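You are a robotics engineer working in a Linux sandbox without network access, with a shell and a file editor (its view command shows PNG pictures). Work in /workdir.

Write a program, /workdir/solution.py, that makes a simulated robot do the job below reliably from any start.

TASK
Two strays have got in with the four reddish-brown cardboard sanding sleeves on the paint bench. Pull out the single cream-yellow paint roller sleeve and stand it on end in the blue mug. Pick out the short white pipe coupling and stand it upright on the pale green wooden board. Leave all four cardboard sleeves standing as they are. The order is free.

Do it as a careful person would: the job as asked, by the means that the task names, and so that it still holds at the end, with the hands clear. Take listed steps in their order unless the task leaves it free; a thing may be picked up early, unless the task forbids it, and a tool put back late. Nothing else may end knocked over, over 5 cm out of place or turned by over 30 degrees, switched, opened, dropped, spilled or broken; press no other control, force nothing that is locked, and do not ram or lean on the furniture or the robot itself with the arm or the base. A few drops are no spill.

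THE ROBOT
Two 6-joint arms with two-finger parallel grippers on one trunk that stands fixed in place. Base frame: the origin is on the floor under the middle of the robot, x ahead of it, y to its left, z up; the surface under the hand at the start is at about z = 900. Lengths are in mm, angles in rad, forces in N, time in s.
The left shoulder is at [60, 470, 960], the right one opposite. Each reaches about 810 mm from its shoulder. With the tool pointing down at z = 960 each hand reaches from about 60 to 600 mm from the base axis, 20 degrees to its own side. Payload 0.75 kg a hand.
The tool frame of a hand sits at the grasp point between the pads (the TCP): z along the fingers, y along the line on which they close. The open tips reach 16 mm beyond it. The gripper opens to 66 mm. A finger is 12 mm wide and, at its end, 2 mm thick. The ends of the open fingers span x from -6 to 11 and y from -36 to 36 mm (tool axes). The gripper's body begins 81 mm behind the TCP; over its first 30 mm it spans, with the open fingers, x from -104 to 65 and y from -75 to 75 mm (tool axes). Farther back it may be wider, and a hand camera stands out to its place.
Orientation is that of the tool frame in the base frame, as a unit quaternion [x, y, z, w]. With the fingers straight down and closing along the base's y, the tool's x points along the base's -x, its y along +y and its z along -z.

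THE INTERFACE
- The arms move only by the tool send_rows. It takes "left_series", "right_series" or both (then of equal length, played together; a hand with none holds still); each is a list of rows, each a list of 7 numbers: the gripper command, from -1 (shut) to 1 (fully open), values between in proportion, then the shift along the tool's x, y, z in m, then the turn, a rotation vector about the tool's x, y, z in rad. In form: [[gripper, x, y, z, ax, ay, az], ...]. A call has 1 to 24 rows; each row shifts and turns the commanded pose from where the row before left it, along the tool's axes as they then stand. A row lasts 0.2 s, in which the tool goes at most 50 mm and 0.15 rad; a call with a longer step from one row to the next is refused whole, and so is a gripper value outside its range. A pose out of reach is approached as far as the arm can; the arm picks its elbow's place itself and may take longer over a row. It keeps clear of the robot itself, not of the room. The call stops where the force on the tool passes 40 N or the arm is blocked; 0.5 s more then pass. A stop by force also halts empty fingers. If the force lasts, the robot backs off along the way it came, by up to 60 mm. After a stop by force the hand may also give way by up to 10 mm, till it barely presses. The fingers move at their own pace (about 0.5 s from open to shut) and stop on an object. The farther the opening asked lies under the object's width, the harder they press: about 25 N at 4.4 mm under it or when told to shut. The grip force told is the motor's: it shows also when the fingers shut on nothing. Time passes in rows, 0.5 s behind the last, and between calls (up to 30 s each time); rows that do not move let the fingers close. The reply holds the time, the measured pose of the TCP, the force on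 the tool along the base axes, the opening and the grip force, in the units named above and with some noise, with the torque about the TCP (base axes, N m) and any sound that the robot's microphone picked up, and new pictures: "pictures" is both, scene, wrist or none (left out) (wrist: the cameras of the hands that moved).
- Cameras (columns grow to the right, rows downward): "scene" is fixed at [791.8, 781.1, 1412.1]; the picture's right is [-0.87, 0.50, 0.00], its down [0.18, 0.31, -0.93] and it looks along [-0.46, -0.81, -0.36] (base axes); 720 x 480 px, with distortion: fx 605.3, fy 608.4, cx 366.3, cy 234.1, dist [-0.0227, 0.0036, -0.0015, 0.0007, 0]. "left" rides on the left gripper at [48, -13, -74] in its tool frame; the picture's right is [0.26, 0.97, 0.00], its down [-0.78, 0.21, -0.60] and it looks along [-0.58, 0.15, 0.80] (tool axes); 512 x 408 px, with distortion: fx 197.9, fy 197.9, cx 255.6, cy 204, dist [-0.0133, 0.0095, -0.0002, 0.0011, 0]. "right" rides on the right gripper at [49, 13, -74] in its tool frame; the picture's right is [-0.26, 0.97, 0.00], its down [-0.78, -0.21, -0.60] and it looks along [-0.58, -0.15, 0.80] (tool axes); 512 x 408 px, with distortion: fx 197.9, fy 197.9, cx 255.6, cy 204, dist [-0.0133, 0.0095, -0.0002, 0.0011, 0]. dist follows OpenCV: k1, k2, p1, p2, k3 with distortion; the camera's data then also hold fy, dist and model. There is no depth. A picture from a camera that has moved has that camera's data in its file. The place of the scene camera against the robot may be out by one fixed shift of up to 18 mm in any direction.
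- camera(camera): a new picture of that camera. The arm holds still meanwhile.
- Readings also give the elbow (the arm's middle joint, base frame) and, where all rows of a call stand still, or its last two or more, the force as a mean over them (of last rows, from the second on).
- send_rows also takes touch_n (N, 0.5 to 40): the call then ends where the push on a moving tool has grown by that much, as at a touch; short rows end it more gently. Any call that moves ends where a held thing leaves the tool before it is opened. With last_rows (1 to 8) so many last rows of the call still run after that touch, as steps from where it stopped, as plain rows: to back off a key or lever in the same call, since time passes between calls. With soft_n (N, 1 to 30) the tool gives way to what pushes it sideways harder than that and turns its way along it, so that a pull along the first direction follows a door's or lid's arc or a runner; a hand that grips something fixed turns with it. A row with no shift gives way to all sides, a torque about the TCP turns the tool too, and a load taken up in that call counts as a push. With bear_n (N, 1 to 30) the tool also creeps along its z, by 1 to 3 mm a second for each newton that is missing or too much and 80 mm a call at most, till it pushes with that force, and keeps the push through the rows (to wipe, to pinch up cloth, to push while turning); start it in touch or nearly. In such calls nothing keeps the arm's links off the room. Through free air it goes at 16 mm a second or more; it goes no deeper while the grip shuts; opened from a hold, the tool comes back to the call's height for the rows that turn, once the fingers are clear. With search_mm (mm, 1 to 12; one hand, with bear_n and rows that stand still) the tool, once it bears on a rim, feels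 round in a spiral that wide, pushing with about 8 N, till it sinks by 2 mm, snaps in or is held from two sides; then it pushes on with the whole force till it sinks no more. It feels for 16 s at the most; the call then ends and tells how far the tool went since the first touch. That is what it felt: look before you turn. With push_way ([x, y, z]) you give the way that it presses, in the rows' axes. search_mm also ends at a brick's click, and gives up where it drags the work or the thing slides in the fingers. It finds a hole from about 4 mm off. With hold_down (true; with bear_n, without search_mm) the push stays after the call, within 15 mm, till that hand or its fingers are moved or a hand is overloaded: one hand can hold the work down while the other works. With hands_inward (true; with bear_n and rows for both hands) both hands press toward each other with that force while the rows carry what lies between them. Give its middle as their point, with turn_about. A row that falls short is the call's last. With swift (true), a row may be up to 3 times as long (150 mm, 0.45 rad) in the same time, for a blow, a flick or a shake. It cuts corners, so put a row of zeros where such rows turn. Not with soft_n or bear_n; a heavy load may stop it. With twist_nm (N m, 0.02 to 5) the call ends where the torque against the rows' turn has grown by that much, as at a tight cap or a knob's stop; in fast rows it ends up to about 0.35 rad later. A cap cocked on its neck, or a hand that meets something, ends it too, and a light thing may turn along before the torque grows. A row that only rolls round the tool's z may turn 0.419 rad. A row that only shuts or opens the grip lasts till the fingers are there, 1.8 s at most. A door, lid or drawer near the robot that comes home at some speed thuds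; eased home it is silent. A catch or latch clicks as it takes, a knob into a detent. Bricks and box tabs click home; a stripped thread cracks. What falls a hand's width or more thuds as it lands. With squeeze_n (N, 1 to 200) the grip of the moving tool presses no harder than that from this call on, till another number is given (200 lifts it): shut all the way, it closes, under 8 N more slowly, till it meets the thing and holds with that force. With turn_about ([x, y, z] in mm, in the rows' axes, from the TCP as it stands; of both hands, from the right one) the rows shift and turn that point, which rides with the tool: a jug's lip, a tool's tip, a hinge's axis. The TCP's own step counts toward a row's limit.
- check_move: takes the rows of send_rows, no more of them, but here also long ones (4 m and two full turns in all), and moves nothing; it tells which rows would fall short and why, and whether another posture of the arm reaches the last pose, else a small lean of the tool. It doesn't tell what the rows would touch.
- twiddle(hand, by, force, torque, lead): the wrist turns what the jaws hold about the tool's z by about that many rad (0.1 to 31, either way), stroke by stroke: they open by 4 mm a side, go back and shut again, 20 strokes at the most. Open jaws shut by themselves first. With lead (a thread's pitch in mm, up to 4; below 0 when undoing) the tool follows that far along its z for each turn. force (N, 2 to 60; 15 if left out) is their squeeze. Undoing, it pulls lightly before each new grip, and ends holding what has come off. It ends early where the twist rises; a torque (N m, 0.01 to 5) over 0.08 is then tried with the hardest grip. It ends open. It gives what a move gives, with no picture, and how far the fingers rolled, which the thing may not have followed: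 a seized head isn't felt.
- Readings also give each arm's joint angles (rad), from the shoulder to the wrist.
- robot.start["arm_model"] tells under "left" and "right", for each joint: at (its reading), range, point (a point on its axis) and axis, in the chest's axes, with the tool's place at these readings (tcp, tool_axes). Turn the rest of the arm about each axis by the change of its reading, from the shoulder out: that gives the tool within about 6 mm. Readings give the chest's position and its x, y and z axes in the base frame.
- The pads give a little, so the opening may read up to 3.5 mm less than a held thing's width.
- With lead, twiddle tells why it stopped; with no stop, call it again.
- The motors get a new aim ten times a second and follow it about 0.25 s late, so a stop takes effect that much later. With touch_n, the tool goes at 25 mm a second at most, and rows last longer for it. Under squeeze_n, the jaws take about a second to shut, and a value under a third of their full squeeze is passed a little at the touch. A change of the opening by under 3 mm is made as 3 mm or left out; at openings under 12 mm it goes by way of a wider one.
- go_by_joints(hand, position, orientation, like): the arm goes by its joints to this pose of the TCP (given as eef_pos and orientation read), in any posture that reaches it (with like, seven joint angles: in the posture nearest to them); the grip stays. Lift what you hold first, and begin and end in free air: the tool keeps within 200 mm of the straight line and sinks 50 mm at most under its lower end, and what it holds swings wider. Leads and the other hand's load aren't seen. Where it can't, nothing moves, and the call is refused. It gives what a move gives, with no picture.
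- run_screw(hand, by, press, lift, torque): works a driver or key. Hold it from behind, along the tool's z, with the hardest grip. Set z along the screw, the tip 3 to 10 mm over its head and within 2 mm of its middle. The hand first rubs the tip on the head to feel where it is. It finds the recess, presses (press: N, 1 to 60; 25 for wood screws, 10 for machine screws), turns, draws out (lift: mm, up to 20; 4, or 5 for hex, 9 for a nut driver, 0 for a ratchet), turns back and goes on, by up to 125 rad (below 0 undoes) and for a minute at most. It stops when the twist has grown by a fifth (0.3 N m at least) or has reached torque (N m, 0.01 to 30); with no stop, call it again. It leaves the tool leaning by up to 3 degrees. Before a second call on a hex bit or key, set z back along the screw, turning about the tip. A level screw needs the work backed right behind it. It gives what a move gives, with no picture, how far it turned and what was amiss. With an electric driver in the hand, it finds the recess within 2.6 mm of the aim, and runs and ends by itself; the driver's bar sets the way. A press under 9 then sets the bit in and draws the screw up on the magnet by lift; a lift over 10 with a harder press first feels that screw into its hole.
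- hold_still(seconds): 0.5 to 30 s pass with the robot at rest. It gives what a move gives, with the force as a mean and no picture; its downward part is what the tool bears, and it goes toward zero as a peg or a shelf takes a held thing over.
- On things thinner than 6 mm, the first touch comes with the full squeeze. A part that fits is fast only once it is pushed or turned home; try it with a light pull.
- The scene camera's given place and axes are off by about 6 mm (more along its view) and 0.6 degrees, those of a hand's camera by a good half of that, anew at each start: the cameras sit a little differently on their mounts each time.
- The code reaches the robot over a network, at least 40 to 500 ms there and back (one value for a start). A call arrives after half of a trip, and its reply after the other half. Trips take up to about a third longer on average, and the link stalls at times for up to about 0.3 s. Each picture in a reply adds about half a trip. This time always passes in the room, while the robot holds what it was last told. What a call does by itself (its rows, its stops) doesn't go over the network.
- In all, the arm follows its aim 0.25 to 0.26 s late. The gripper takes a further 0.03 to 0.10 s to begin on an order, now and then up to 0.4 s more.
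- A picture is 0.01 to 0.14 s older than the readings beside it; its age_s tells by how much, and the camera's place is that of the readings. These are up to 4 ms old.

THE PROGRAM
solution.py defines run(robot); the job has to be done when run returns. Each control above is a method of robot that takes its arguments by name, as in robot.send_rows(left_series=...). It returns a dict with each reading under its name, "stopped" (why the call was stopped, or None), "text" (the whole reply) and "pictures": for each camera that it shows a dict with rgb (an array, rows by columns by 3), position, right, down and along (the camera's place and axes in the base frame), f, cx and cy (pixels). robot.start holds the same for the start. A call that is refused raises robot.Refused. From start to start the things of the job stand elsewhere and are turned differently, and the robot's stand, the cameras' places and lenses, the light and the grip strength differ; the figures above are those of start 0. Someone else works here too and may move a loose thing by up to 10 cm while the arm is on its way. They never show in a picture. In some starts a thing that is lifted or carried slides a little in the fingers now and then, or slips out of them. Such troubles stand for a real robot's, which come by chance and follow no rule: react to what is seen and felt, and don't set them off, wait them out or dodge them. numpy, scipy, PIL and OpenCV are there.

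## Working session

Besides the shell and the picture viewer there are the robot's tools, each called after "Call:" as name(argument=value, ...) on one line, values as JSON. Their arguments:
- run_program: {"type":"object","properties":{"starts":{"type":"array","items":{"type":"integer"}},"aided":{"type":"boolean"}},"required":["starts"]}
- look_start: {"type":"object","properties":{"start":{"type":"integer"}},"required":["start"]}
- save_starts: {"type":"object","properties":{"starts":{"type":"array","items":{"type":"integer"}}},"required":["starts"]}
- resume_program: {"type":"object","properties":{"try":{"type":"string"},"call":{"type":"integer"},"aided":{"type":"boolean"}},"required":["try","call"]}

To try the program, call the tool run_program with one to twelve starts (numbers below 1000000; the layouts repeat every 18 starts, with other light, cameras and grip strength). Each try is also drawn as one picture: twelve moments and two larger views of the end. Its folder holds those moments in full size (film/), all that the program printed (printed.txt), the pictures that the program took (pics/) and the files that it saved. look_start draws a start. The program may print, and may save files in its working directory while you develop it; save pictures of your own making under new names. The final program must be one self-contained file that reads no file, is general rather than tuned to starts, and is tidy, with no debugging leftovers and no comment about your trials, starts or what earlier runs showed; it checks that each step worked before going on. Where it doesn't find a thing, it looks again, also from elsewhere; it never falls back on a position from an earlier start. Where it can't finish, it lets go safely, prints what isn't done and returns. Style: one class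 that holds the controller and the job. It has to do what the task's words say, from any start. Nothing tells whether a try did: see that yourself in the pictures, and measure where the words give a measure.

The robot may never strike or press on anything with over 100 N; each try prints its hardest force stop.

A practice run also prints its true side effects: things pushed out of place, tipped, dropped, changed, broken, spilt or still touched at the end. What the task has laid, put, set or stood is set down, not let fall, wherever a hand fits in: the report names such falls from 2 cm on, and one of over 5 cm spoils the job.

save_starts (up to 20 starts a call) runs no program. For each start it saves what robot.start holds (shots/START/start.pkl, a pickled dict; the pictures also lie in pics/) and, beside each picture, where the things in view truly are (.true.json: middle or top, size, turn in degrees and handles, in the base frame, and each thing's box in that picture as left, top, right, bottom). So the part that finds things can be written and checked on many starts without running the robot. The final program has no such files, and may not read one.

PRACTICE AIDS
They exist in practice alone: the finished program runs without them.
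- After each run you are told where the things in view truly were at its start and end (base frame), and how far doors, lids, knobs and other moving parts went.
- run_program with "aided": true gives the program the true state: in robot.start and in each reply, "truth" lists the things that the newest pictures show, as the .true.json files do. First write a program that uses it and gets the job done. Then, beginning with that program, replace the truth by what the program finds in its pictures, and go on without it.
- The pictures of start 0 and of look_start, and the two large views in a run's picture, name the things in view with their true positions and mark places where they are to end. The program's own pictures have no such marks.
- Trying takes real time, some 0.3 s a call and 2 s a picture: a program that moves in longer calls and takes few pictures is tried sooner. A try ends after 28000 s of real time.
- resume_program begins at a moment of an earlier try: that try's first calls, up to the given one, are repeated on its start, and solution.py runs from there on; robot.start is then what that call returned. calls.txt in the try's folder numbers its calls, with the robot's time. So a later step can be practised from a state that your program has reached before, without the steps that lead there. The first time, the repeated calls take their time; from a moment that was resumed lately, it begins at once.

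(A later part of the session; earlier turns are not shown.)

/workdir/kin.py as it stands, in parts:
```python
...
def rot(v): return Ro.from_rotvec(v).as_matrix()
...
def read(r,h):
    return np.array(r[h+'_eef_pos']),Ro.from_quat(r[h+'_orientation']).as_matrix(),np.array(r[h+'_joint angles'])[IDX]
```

View /workdir/pics/a.png

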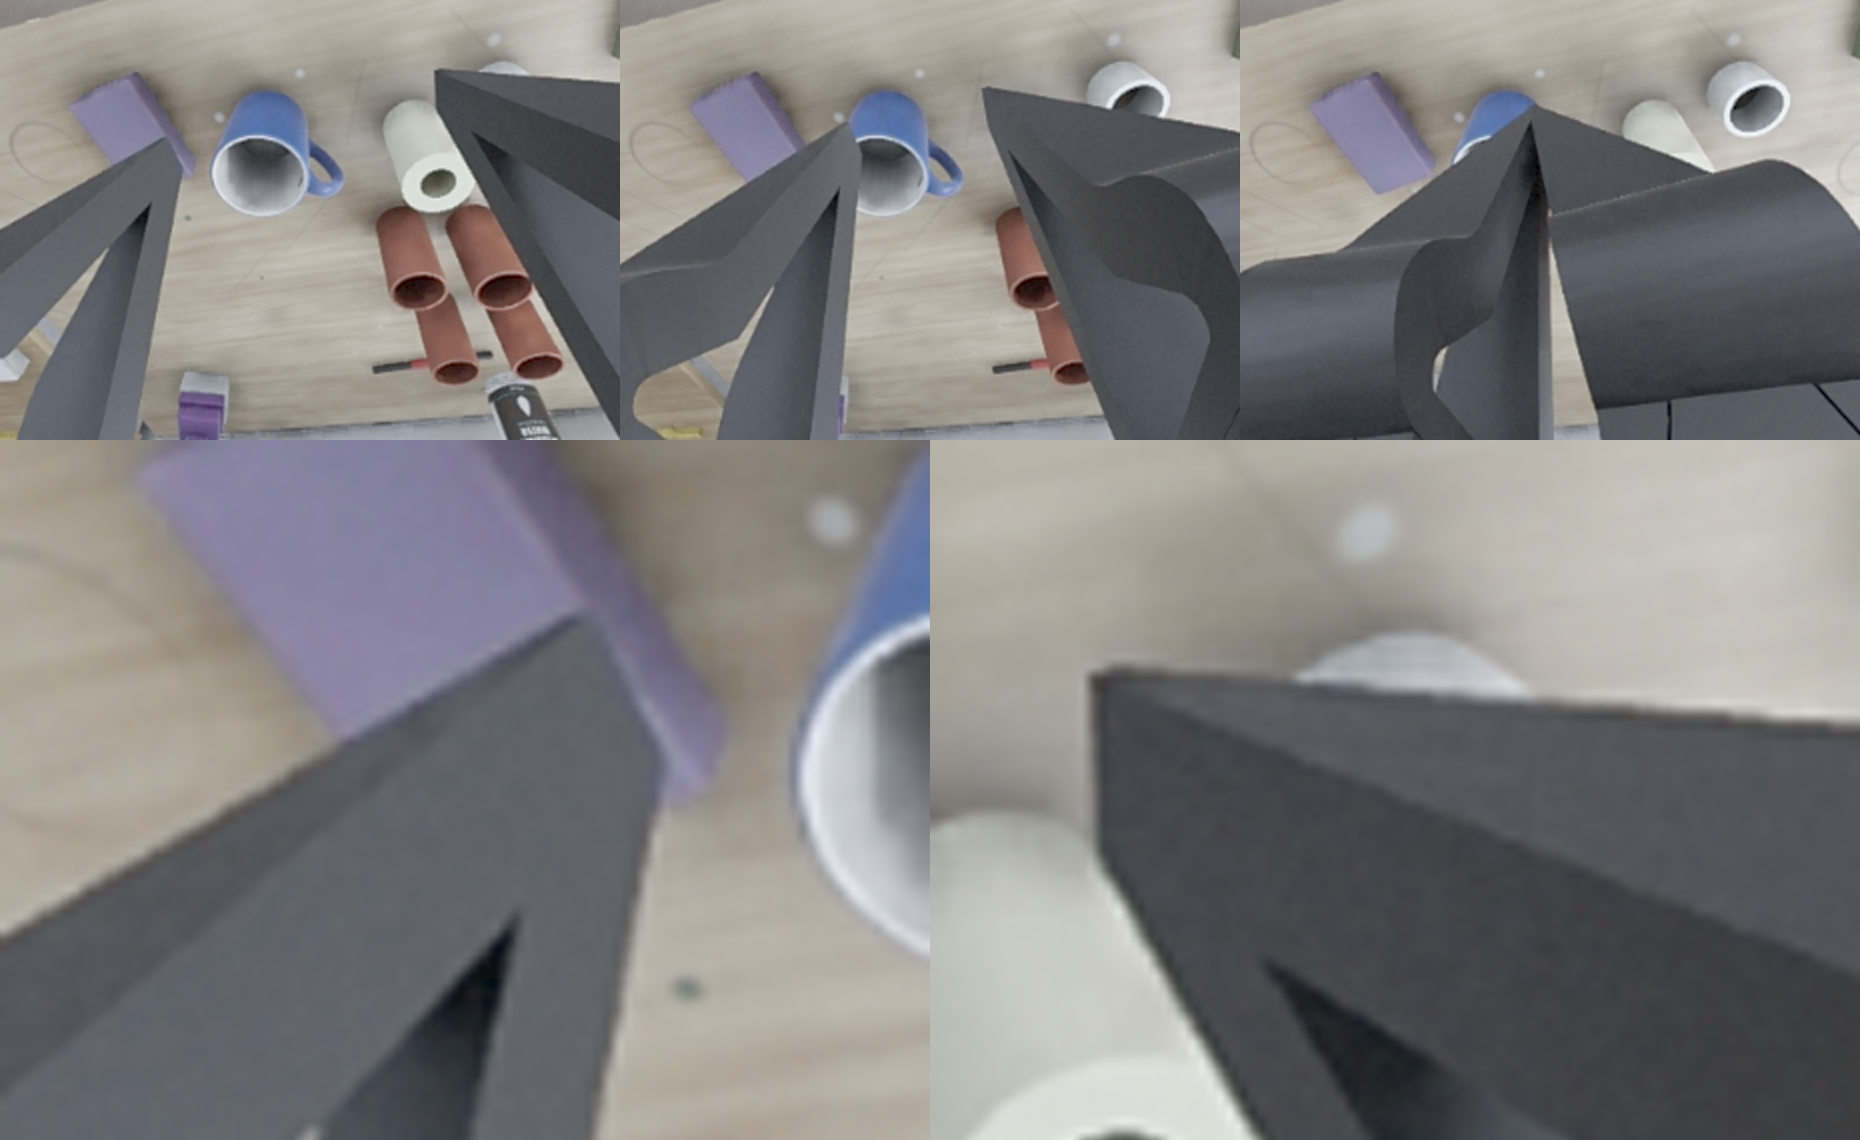

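```bash
cd /workdir; python3 -c "
import pickle,numpy as np,cv2
o=[]
for d,ks in (('005_start1',(3,5,6,8,18,19,21,26)),('005_start4',(4,6,18,20))):
    log=pickle.load(open(f'runs/{d}/log.pkl','rb'))
    for k in ks: o.append(log[k][3]['pictures'][log[k][0]]['rgb'][::-1,::-1,::-1])
cv2.imwrite('pics/a.png',np.vstack([np.hstack(o[i:i+4]) for i in (0,4,8)]))
"
```

```text
(no output)
```

View /workdir/pics/a.png

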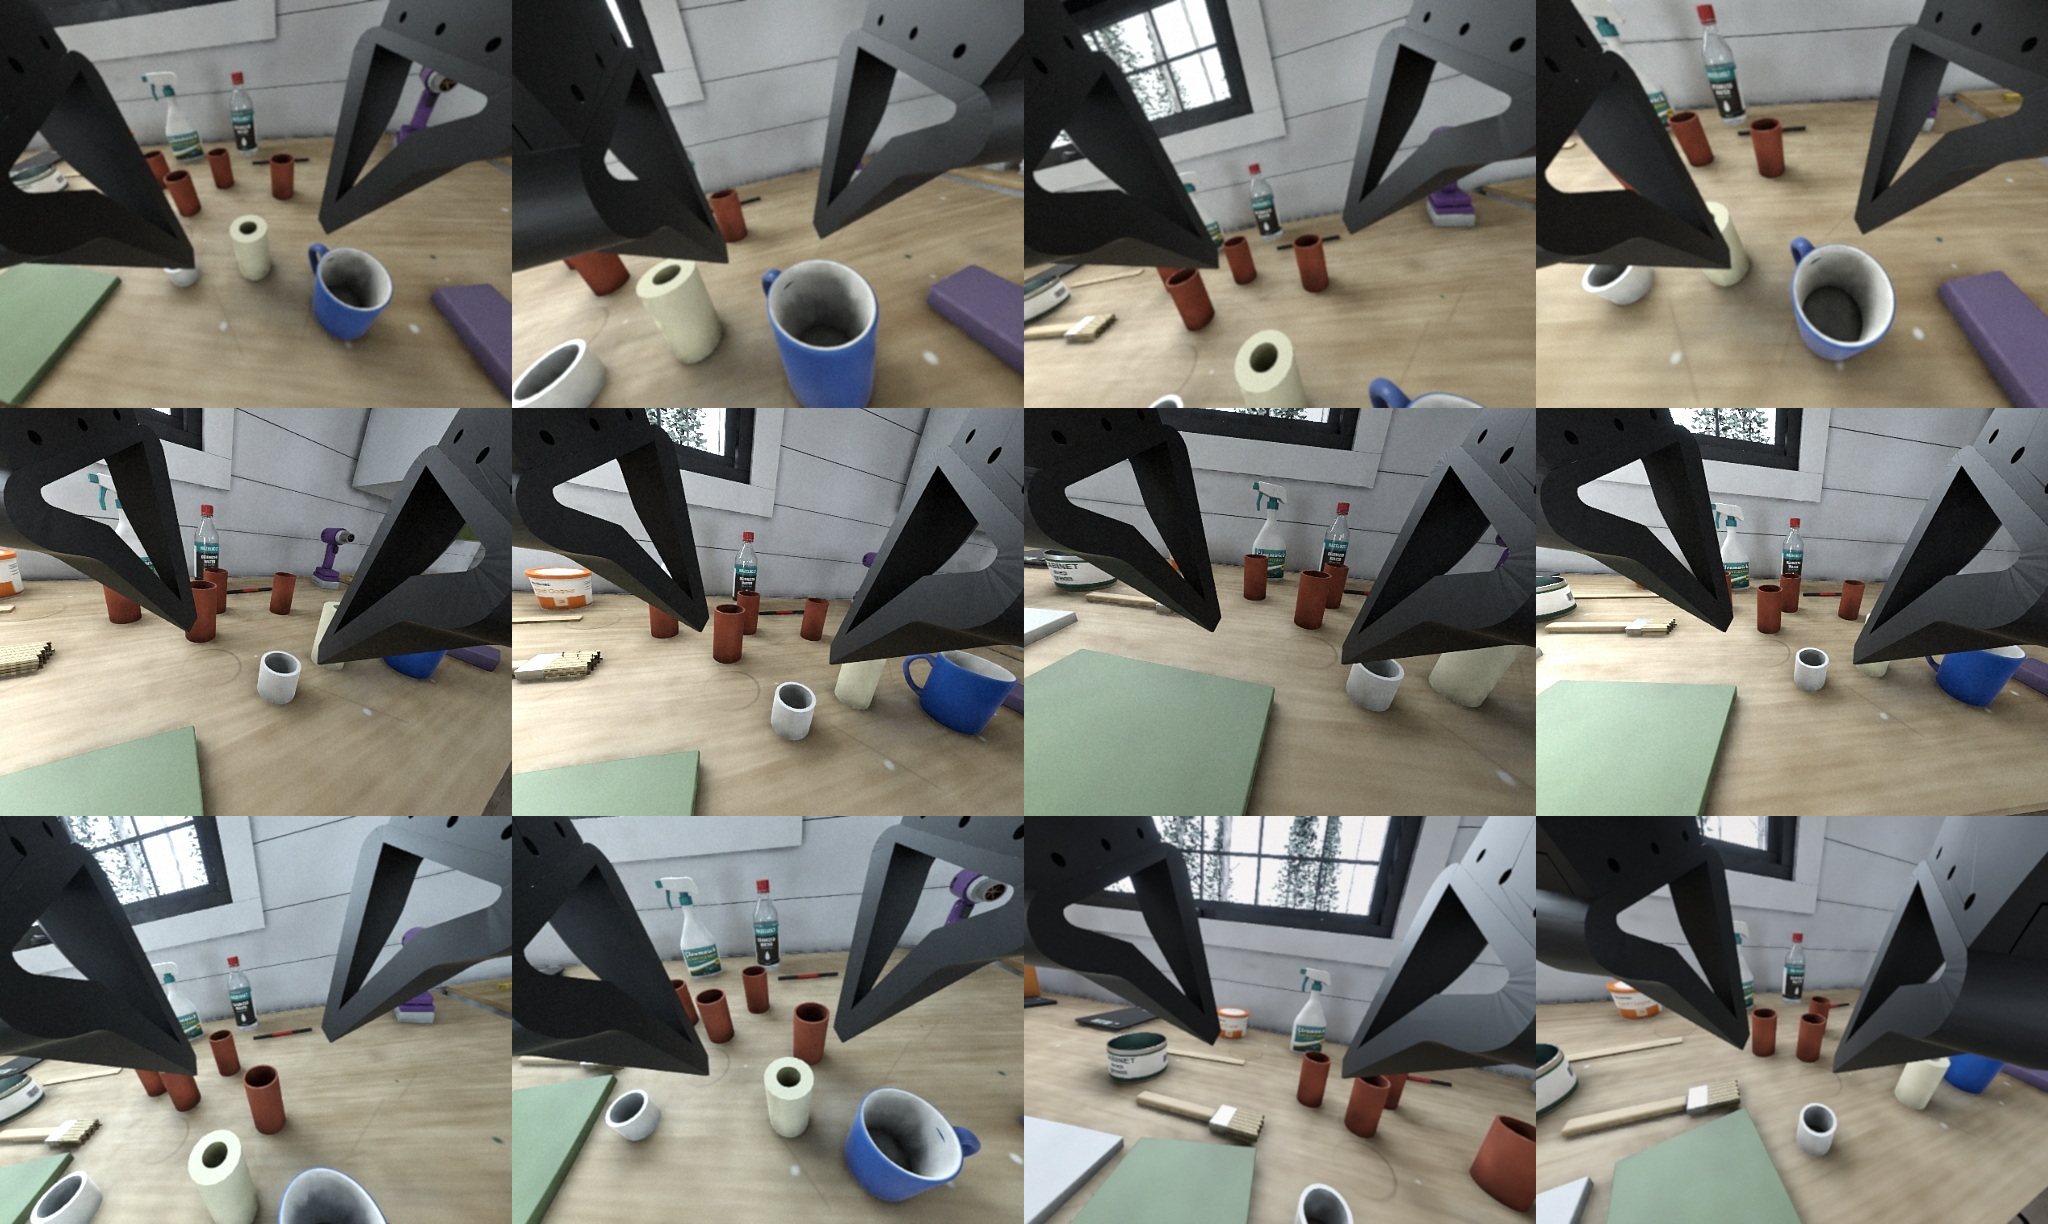

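```bash
cd /workdir; python3 -c "
import pickle,numpy as np,cv2
L=lambda d,k:(lambda log:log[k][3]['pictures'][log[k][0]]['rgb'][::-1,::-1,::-1])(pickle.load(open(f'runs/{d}/log.pkl','rb')))
R=lambda a:cv2.resize(np.ascontiguousarray(a),(500,500),interpolation=cv2.INTER_CUBIC)
o=[R(L('005_start1',5)[245:405,235:395]),R(L('005_start1',5)[245:375,105:235]),R(L('005_start1',19)[265:345,240:320]),R(L('005_start4',6)[255:400,325:470]),
R(L('005_start4',6)[230:330,225:325]),R(L('005_start4',6)[260:335,85:160]),R(L('005_start1',8)[230:375,240:385]),R(L('005_start4',20)[275:350,245:320])]
cv2.imwrite('pics/a.png',np.vstack([np.hstack(o[i:i+4]) for i in (0,4)]))
"
```

```text
(no output)
```

View /workdir/pics/a.png

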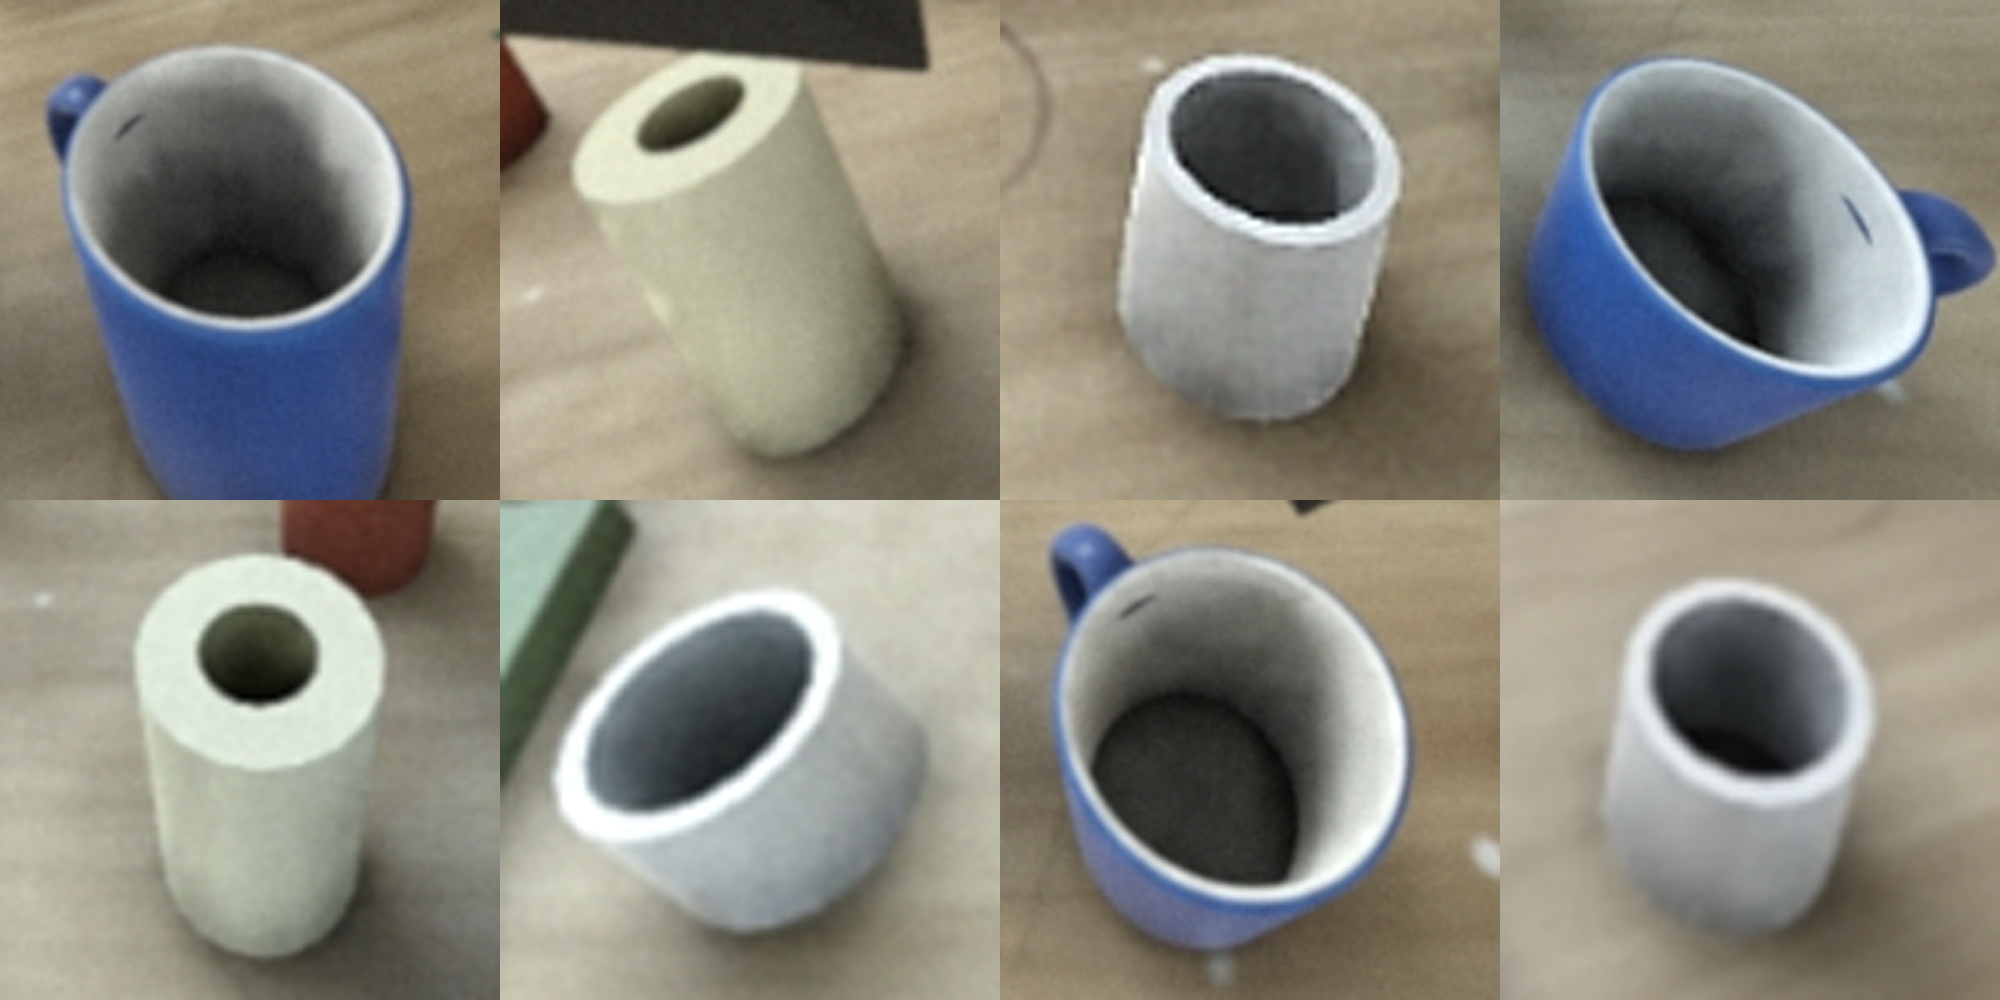

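```bash
cd /workdir; cat > an3.py <<'E'
import pickle,numpy as np,cv2
def proj(c,P):
    X=(P-c['position'])@np.array([c['right'],c['down'],c['along']]).T
    z=np.maximum(X[:,2],1);x,y=X[:,0]/z,X[:,1]/z;return np.c_[c['f']*x+c['cx'],c['fy']*y+c['cy']]
def band(x,lo,hi,soft): return np.clip(np.minimum(x-lo,hi-x)/soft+.5,0,1)
def cls(c):
    im=np.log(cv2.GaussianBlur(c['rgb'].astype(np.float32),(0,0),1.2)+4);H,W=im.shape[:2]
    F=np.dstack([im[...,0]-im[...,1],im[...,2]-im[...,1],im[...,1]])
    g=np.mgrid[380:850:10,-450:400:10].reshape(2,-1).T;uv=proj(c,np.c_[g,np.full(len(g),900)]).round().astype(int)
    ok=(uv[:,0]>=0)&(uv[:,0]<W)&(uv[:,1]>=0)&(uv[:,1]<H);f=F[uv[ok,1],uv[ok,0]];d=f[:,0]-f[:,1];f=f[(f[:,2]>4.3)&(d>0.08)&(d<.4)&(f[:,0]>-.02)];ref=np.median(f,0);print(ref.round(2),len(f))
    u,v,l=np.moveaxis(F-ref,2,0)
    M={'sleeve':band(u,.25,1.5,.1)*band(v,-.4,.25,.1),'mug':band(v,.4,2,.1)*band(u,-2,-.22,.1),
    'roller':band(u,-.15,-.04,.03)*band(v+u,-.17,.02,.04)*band(l,-.7,2,.2),'coupling':band(u,-.17,-.02,.03)*band(v+u,.015,.2,.04)*band(l,-.6,2,.2),'board':band(u,-.4,-.145,.04)*band(v,-.2,.11,.04)*band(l,-1.1,2,.2)}
    col={'sleeve':(0,0,255),'mug':(255,0,0),'roller':(0,255,255),'coupling':(255,255,255),'board':(0,200,0)}
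    return np.clip(sum(M[k][...,None]*np.array(col[k]) for k in M)+c['rgb'][...,::-1]*.2,0,255).astype(np.uint8)
o=[]
for d,ks in (('005_start1',(3,5,19,21)),('005_start4',(4,6,20)),('005_start9',(5,21)),('005_start0',(6,))):
    log=pickle.load(open(f'runs/{d}/log.pkl','rb'))
    for k in ks: o.append(cls(log[k][3]['pictures'][log[k][0]])[::-1,::-1])
for i in (3,17): o.append(cls(pickle.load(open(f'shots/{i}/start.pkl','rb'))['pictures']['scene'])[72:,50:562])
cv2.imwrite('pics/a.png',np.vstack([np.hstack(o[i:i+4]) for i in (0,4,8)]))
E
python3 an3.py
```

```text
[ 0.07 -0.18  4.96] 1699
[ 0.07 -0.17  5.07] 1187
[ 0.07 -0.16  5.04] 2009
[ 0.06 -0.14  4.91] 1558
[ 0.02 -0.11  5.2 ] 2248
[ 0.03 -0.12  5.07] 1720
[ 0.06 -0.12  5.1 ] 2036
[ 0.05 -0.15  4.91] 1369
[ 0.06 -0.12  5.  ] 1347
[ 0.05 -0.1   4.89] 1526
[ 0.05 -0.11  4.94] 2177
[ 0.04 -0.16  4.94] 2173
```

View /workdir/pics/a.png

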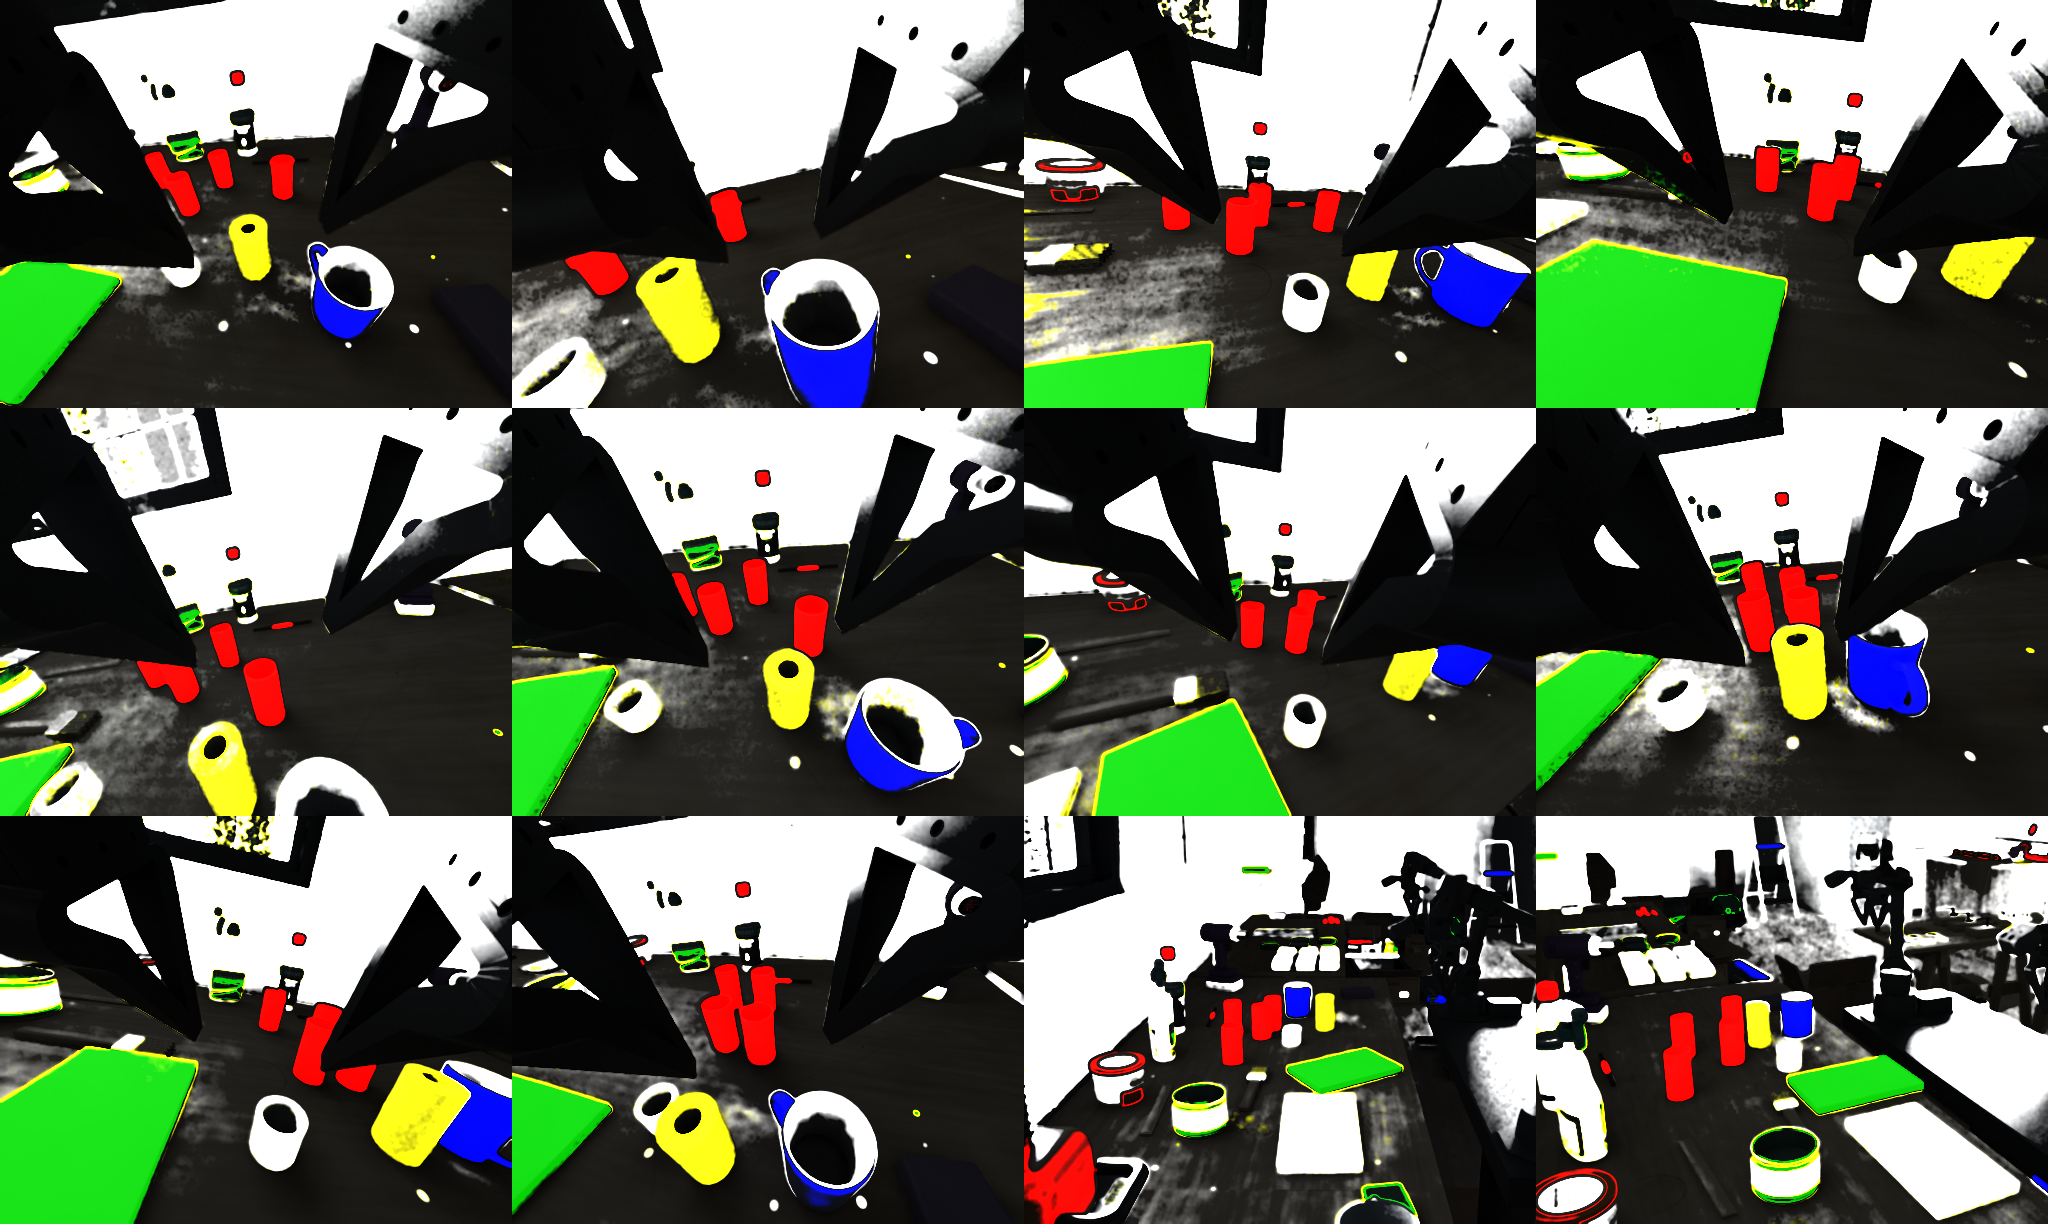

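```bash
cd /workdir; cat > lib.py <<'E'
import cv2, numpy as np
from types import SimpleNamespace as NS
from kin import *
def band(x,lo,hi,soft): return np.clip(np.minimum(x-lo,hi-x)/soft+.5,0,1)
def unit(v): return v/np.maximum(np.linalg.norm(v,axis=-1,keepdims=True),1e-9)
def project(view,P):
    X=(P-view.eye)@view.axes
    z=np.maximum(X[...,2],5.);x,y=X[...,0]/z,X[...,1]/z
    k1,k2,p1,p2,k3=view.dist;r2=np.minimum(x*x+y*y,4);s=1+r2*(k1+r2*(k2+r2*k3))
    return np.stack([x*s+2*p1*x*y+p2*(r2+2*x*x),y*s+p1*(r2+2*y*y)+2*p2*x*y],-1)*view.focal+view.mid
def sample(img,uv):
    f=uv.reshape(-1,2).astype(np.float32);n=len(f);f=np.pad(f,((0,-n%1024),(0,0))).reshape(-1,1024,2)
    o=cv2.remap(img,f,None,cv2.INTER_LINEAR,borderMode=cv2.BORDER_REPLICATE)
    return o.reshape(-1,*img.shape[2:])[:n].reshape(*uv.shape[:-1],*img.shape[2:])
def framed(view,uv,m=4): return np.all((uv>m)&(uv<view.size-1-m),-1)
def make_view(c):
    v=NS(eye=np.array(c['position']),axes=Ro.from_matrix(np.array([c['right'],c['down'],c['along']]).T).as_matrix(),dist=c['dist'],focal=np.array([c['f'],c['fy']]),mid=np.array([c['cx'],c['cy']]),size=np.array(c['rgb'].shape[1::-1]),rgb=c['rgb'])
    rgb=c['rgb'].astype(np.float32)
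    im=np.log(cv2.GaussianBlur(rgb,(0,0),1.1)+4)
    F=np.dstack([im[...,0]-im[...,1],im[...,2]-im[...,1],im[...,1]])
    g=np.mgrid[380:850:10,-450:400:10,900:901].reshape(3,-1).T;uv=project(v,g);f=sample(F,uv[framed(v,uv)]);d=f[:,0]-f[:,1]
    f=f[(f[:,2]>4.3)&(d>0.08)&(d<.4)&(f[:,0]>-.02)];ref=np.median(f,0) if len(f)>30 else np.array([.06,-.15,5])
    u,w,l=np.moveaxis(F-ref.astype(np.float32),2,0)
    v.like={'sleeve':band(u,.25,1.5,.1)*band(w,-.4,.25,.1),'mug':band(w,.4,2,.1)*band(u,-2,-.22,.1),
    'roller':band(u,-.15,-.04,.03)*band(w+u,-.17,.03,.04)*band(l,-.7,2,.2),'coupling':band(u,-.17,-.03,.03)*band(w,.09,.3,.05)*band(l,-.6,2,.2),'board':band(u,-.4,-.145,.04)*band(w,-.2,.11,.04)*band(l,-1.1,2,.2),'finger':band(l,-9,-.5,.3)}
    y=cv2.cvtColor(cv2.GaussianBlur(rgb,(0,0),.6),cv2.COLOR_RGB2YCrCb)
    v.tone=y*np.array([1,2.5,2.5],np.float32)
    return v
SH={'roller':[28,12,100],'coupling':[26,21,45],'mug':[39,37,95],'sleeve':[28,25.5,100]}
OUT,DARK,BRIGHT=0,1,2
def tube_edges(kind,c,R,eye,n=48):
    r,b,h=SH[kind];a=R[:,2];t=np.arange(n)*2*np.pi/n
    rad=np.outer(np.cos(t),R[:,0])+np.outer(np.sin(t),R[:,1]);tan=np.cross(a,rad);o=[]
    def add(P,T,O,s,tag): o.append((P,np.broadcast_to(T,P.shape),np.broadcast_to(O,P.shape),np.full(len(P),s),np.full(len(P),tag)))
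    for e in(1,-1):
        end=c+e*h/2*a;P=end+r*rad;side=np.sum((eye-P)*rad,1)>0;face=e*a@(eye-end)>0
        if kind!='mug' or e<0: m=side!=face;add(P[m],tan[m],rad[m],OUT,1 if e>0 else 2)
        if face and kind=='mug': add(end+b*rad,tan,rad,BRIGHT,3)
        elif face and kind!='sleeve':
            add(P[side],tan[side],rad[side],BRIGHT,4);add((end+b*rad)[::2],tan[::2],rad[::2],DARK,3)
    d=eye-c;d=d-a*(a@d);D=np.linalg.norm(d)
    if D>r+2:
        d/=D
        for s in(1,-1):
            nn=d*r/D+s*np.cross(a,d)*np.sqrt(1-(r/D)**2);z=np.linspace(-h/2+4,h/2-4,int(h/6))
            add(c+r*nn+np.outer(z,a),a,nn,OUT,0)
    return [np.concatenate(x) for x in zip(*o)]
def board_edges(c,R,eye):
    half=np.array([120,80,9.]);o=[]
    for i in(0,1):
        for s in(1,-1):
            n=s*R[:,i];t=R[:,1-i];mid=c+n*half[i];side=n@(eye-mid)>0
            P=mid+R[:,2]*(-9 if side else 9)+np.outer(np.linspace(-.9,.9,14)*half[1-i],t)
            o.append((P,np.broadcast_to(t,P.shape),np.broadcast_to(n,P.shape),np.full(14,OUT),np.full(14,2 if side else 1)))
    return [np.concatenate(x) for x in zip(*o)]
def blocked(eye,P,c,R,r,h):
    o=(eye-c)@R;d=(P-eye)@R;A=np.sum(d[...,:2]**2,-1)+1e-9;B=d[...,:2]@o[:2];disc=B*B-A*(o[:2]@o[:2]-r*r);q=np.sqrt(np.maximum(disc,0))
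    z1,z2=(-h/2-o[2])/(d[...,2]+1e-9),(h/2-o[2])/(d[...,2]+1e-9)
    lo=np.maximum(np.maximum((-B-q)/A,np.minimum(z1,z2)),0);hi=np.minimum(np.minimum((-B+q)/A,np.maximum(z1,z2)),1)
    return (disc>0)&(lo<hi)
def normals(view,P,T,O):
    uv=project(view,P);t=project(view,P+T*.5)-uv;n=unit(t[...,::-1]*[1,-1])
    return uv,n*np.sign(np.sum(n*(project(view,P+O*.5)-uv),-1,keepdims=True))
def find_edges(view,kind,uv,n,sort,reach):
    s=np.arange(-reach-3,reach+3.5);q=uv[:,None]+s[None,:,None]*n[:,None];t=n[:,None,::-1]*[1,-1]
    tone=sum(sample(view.tone,q+k*t) for k in(-1.3,0,1.3))/3;g=(tone[:,2:]-tone[:,:-2])/2
    like=sample(view.like[kind],q);ins,outs=like[:,:-4],like[:,4:]
    strength=np.where(sort[:,None]==OUT,np.linalg.norm(g,axis=2),np.where(sort[:,None]==DARK,g[...,0],-g[...,0]))
    gate=np.where(sort[:,None]==OUT,np.clip(ins-.7*outs,0,1),1 if kind in('mug',) else ins if kind=='finger' else np.where(sort[:,None]==DARK,np.maximum(outs,like[:,2:-2]),ins)*.8+.2)
    m=strength[:,1:-1];peak=(m>=strength[:,:-2])&(m>strength[:,2:])
    score=np.where(peak,np.sqrt(np.maximum(m,0))*gate,0)*np.exp(-.5*(s[2:-2]/(reach+.5))**2)
    k=score.argmax(1);i=np.arange(len(k));a,b,c=(strength[i,k+j] for j in range(3))
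    return s[2:-2][k]+.5*(a-c)/np.minimum(a-2*b+c,-1e-6),(score[i,k]>.7)&(b>2.5),b
def pull(view,P,n):
    X=(P-view.eye)@view.axes;m=n*view.focal/X[:,2:]
    return np.c_[m,-np.sum(m*X[:,:2],1)/X[:,2]]@view.axes.T
E
cat > an4.py <<'E'
import pickle,sys
from lib import *
np.set_printoptions(suppress=True,linewidth=200,precision=2)
# finger model fit
def tips(v):
    pass
items=[]
for i in range(58):
    s=pickle.load(open(f'shots/{i}/start.pkl','rb'))
    for h in('left','right'):
        if abs(s[h+'_eef_pos'][1])<300: items.append((f'{i}{h}',h,s))
for d in('005_start0','005_start1','005_start4','005_start9'):
    for h,p,R,r in pickle.load(open(f'runs/{d}/log.pkl','rb'))[1:]:
        if h in r['pictures'] and r[h+'_width']>20: items.append((d+h,h,r))
V=[]
for key,h,r in items:
    v=make_view(r['pictures'][h]);p,R,_=read(r,h);v.eye0=R.T@(v.eye-p);v.axes0=R.T@v.axes;v.w=r[h+'_width'];v.key=key;v.h=h;V.append(v)
    for k in list(v.like):
        if k!='finger':del v.like[k]
for h in('left','right'):
    print(h,np.mean([v.eye0 for v in V if v.h==h],0),np.std([v.eye0 for v in V if v.h==h],0),np.std([v.axes0 for v in V if v.h==h],0).max())
# a(outer) , A end, a(inner), b, B end  (y beyond half the opening)
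M=np.array([[6,1,16],[20,12,-20],[6,0,16],[-6,0,16],[-20,2,-20.]])
def fe(M,w):
    o=[]
    for s in(1,-1):
        Q=(M+[0,w/2,0])*[1,s,1]
        for i,j,t,O in((0,1,np.linspace(.1,.9,10),[1,0,.3]),(2,3,np.linspace(.25,.75,4),[0,0,1]),(3,4,np.linspace(.1,.9,10),[-1,0,.3])):
            P=Q[i]+np.outer(t,Q[j]-Q[i]);W=np.zeros((len(t),5));W[:,i]=1-t;W[:,j]=t
            o.append((P,np.broadcast_to(unit(Q[j]-Q[i]),P.shape),np.broadcast_to(O,P.shape),W,np.full(len(t),s)))
    return [np.concatenate(x) for x in zip(*o)]
keys=sorted({v.key for v in V});X={k:np.zeros(6) for k in keys};M0=M.copy()
def setcam(v): v.eye=v.eye0+X[v.key][:3];v.axes=rot(X[v.key][3:])@v.axes0
for k in keys:
    v=[v for v in V if v.key==k][0];setcam(v);P,T,O,W,S=fe(M,v.w);uv,n=normals(v,P,T,O)
    D=np.mgrid[-12:12.1:1.,-12:12.1:1.,-12:12.1:1.].reshape(3,-1).T;U=project(v,P[None]-D[:,None])
    sc=(sample(v.like['finger'],U-2*n)-sample(v.like['finger'],U+2*n)).mean(1);X[k][:3]=D[sc.argmax()]
for it in range(12):
    N=15+6*len(keys);H=np.zeros((N,N));b=np.zeros(N);rr=[]
    for v in V:
        setcam(v);P,T,O,W,S=fe(M,v.w);uv,n=normals(v,P,T,O);off,ok,st=find_edges(v,'finger',uv,n,np.full(len(P),DARK),6 if it<5 else 2)
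        g=pull(v,P,n);J=np.zeros((len(P),N));gs=g*np.c_[S*0+1,S,S*0+1];J[:,:15]=(W[:,:,None]*gs[:,None]).reshape(-1,15)
        j=15+6*keys.index(v.key);J[:,j:j+3]=-g;J[:,j+3:j+6]=-np.cross(P-v.eye,g)
        w=ok/(1+(off/(2 if it<5 else .7))**2)/.5**2;H+=J.T@(J*w[:,None]);b+=J.T@(w*off);rr.append(off[ok])
    sig=np.r_[[2,2,.01,9,9,.01,2,.3,1,2,.3,1,9,9,.01],np.tile([3.5]*3+[.006]*3,len(keys))];cur=np.r_[(M-M0).ravel(),np.concatenate([X[k] for k in keys])]
    d=np.linalg.solve(H+np.diag(sig**-2.),b-cur*sig**-2.);M=M+d[:15].reshape(5,3)
    for i,k in enumerate(keys):X[k]+=d[15+6*i:21+6*i]
print(M,np.median(abs(np.concatenate(rr))),len(keys))
for h in('left','right'):
    A=np.array([X[k] for k in keys if k.endswith(h)])*[1,1,1,57.3,57.3,57.3];print(h,A.mean(0),A.std(0),abs(A).max(0))
pickle.dump((M,X),open('finger.pkl','wb'))
print({k:X[k]*[1,1,1,57.3,57.3,57.3] for k in keys if k.startswith('005')})
E
time python3 an4.py
```

```text
left [ 48.7  -12.83 -73.46] [0.72 0.6  0.34] 0.001289660388502234
right [ 48.63  12.96 -73.72] [0.57 0.67 0.24] 0.0012618199222363153
[[  9.7    5.    16.  ]
 [ 19.91  12.59 -20.  ]
 [  3.84  -0.28  14.99]
 [ -2.75   0.41  16.96]
 [-15.93   4.04 -20.  ]] 0.2519119083881378 66
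left [-0.55 -0.32 -0.29  0.06  0.01 -0.19] [4.   2.55 4.61 0.26 0.21 0.5 ] [ 8.75  7.54 11.54  0.68  0.49  2.01]
right [-0.04  0.39  0.05 -0.02 -0.01 -0.04] [4.16 2.48 6.91 0.24 0.21 0.8 ] [13.76  6.03 20.58  0.75  0.55  3.13]
{'005_start0left': array([ 5.92, -2.58,  3.06,  0.68,  0.47, -0.01]), '005_start0right': array([ 13.76,  -4.45, -20.58,   0.75,  -0.29,   2.99]), '005_start1left': array([ 0.75, -1.1 , -0.79,  0.33,  0.47,  0.71]), '005_start1right': array([-5.13,  1.14, -0.1 , -0.  , -0.17,  0.23]), '005_start4left': array([-2.47, -1.41, -1.47, -0.27,  0.12, -0.05]), '005_start4right': array([  8.75,  -4.09, -20.4 ,  -0.18,   0.55,  -3.13]), '005_start9left': array([ 4.98,  1.1 ,  2.11,  0.24, -0.15, -0.01]), '005_start9right': array([-3.46, -0.66,  2.76,  0.5 ,  0.28,  0.12])}
real	0m7.964s
user	0m9.611s
sys	0m1.015s
```

```bash
cd /workdir; cat >> an4.py <<'E'
o=[]
for k in ['005_start0right','005_start4right','005_start1right','005_start1left','005_start9left','005_start9right']:
    v=[v for v in V if v.key==k][1];setcam(v);im=cv2.resize(((v.rgb[...,::-1]/255.)**.6*255).astype(np.uint8),None,fx=3,fy=3,interpolation=cv2.INTER_CUBIC)
    P,T,O,W,S=fe(M,v.w)
    for p in project(v,P): cv2.circle(im,tuple(np.round((p+.5)*3-.5).astype(int).tolist()),1,(0,0,255),-1)
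    o.append(im[360:840,270:1290])
cv2.imwrite('pics/a.png',np.vstack([np.hstack(o[i:i+2]) for i in (0,2,4)]))
E
python3 an4.py >/dev/null
```

```text
(no output)
```

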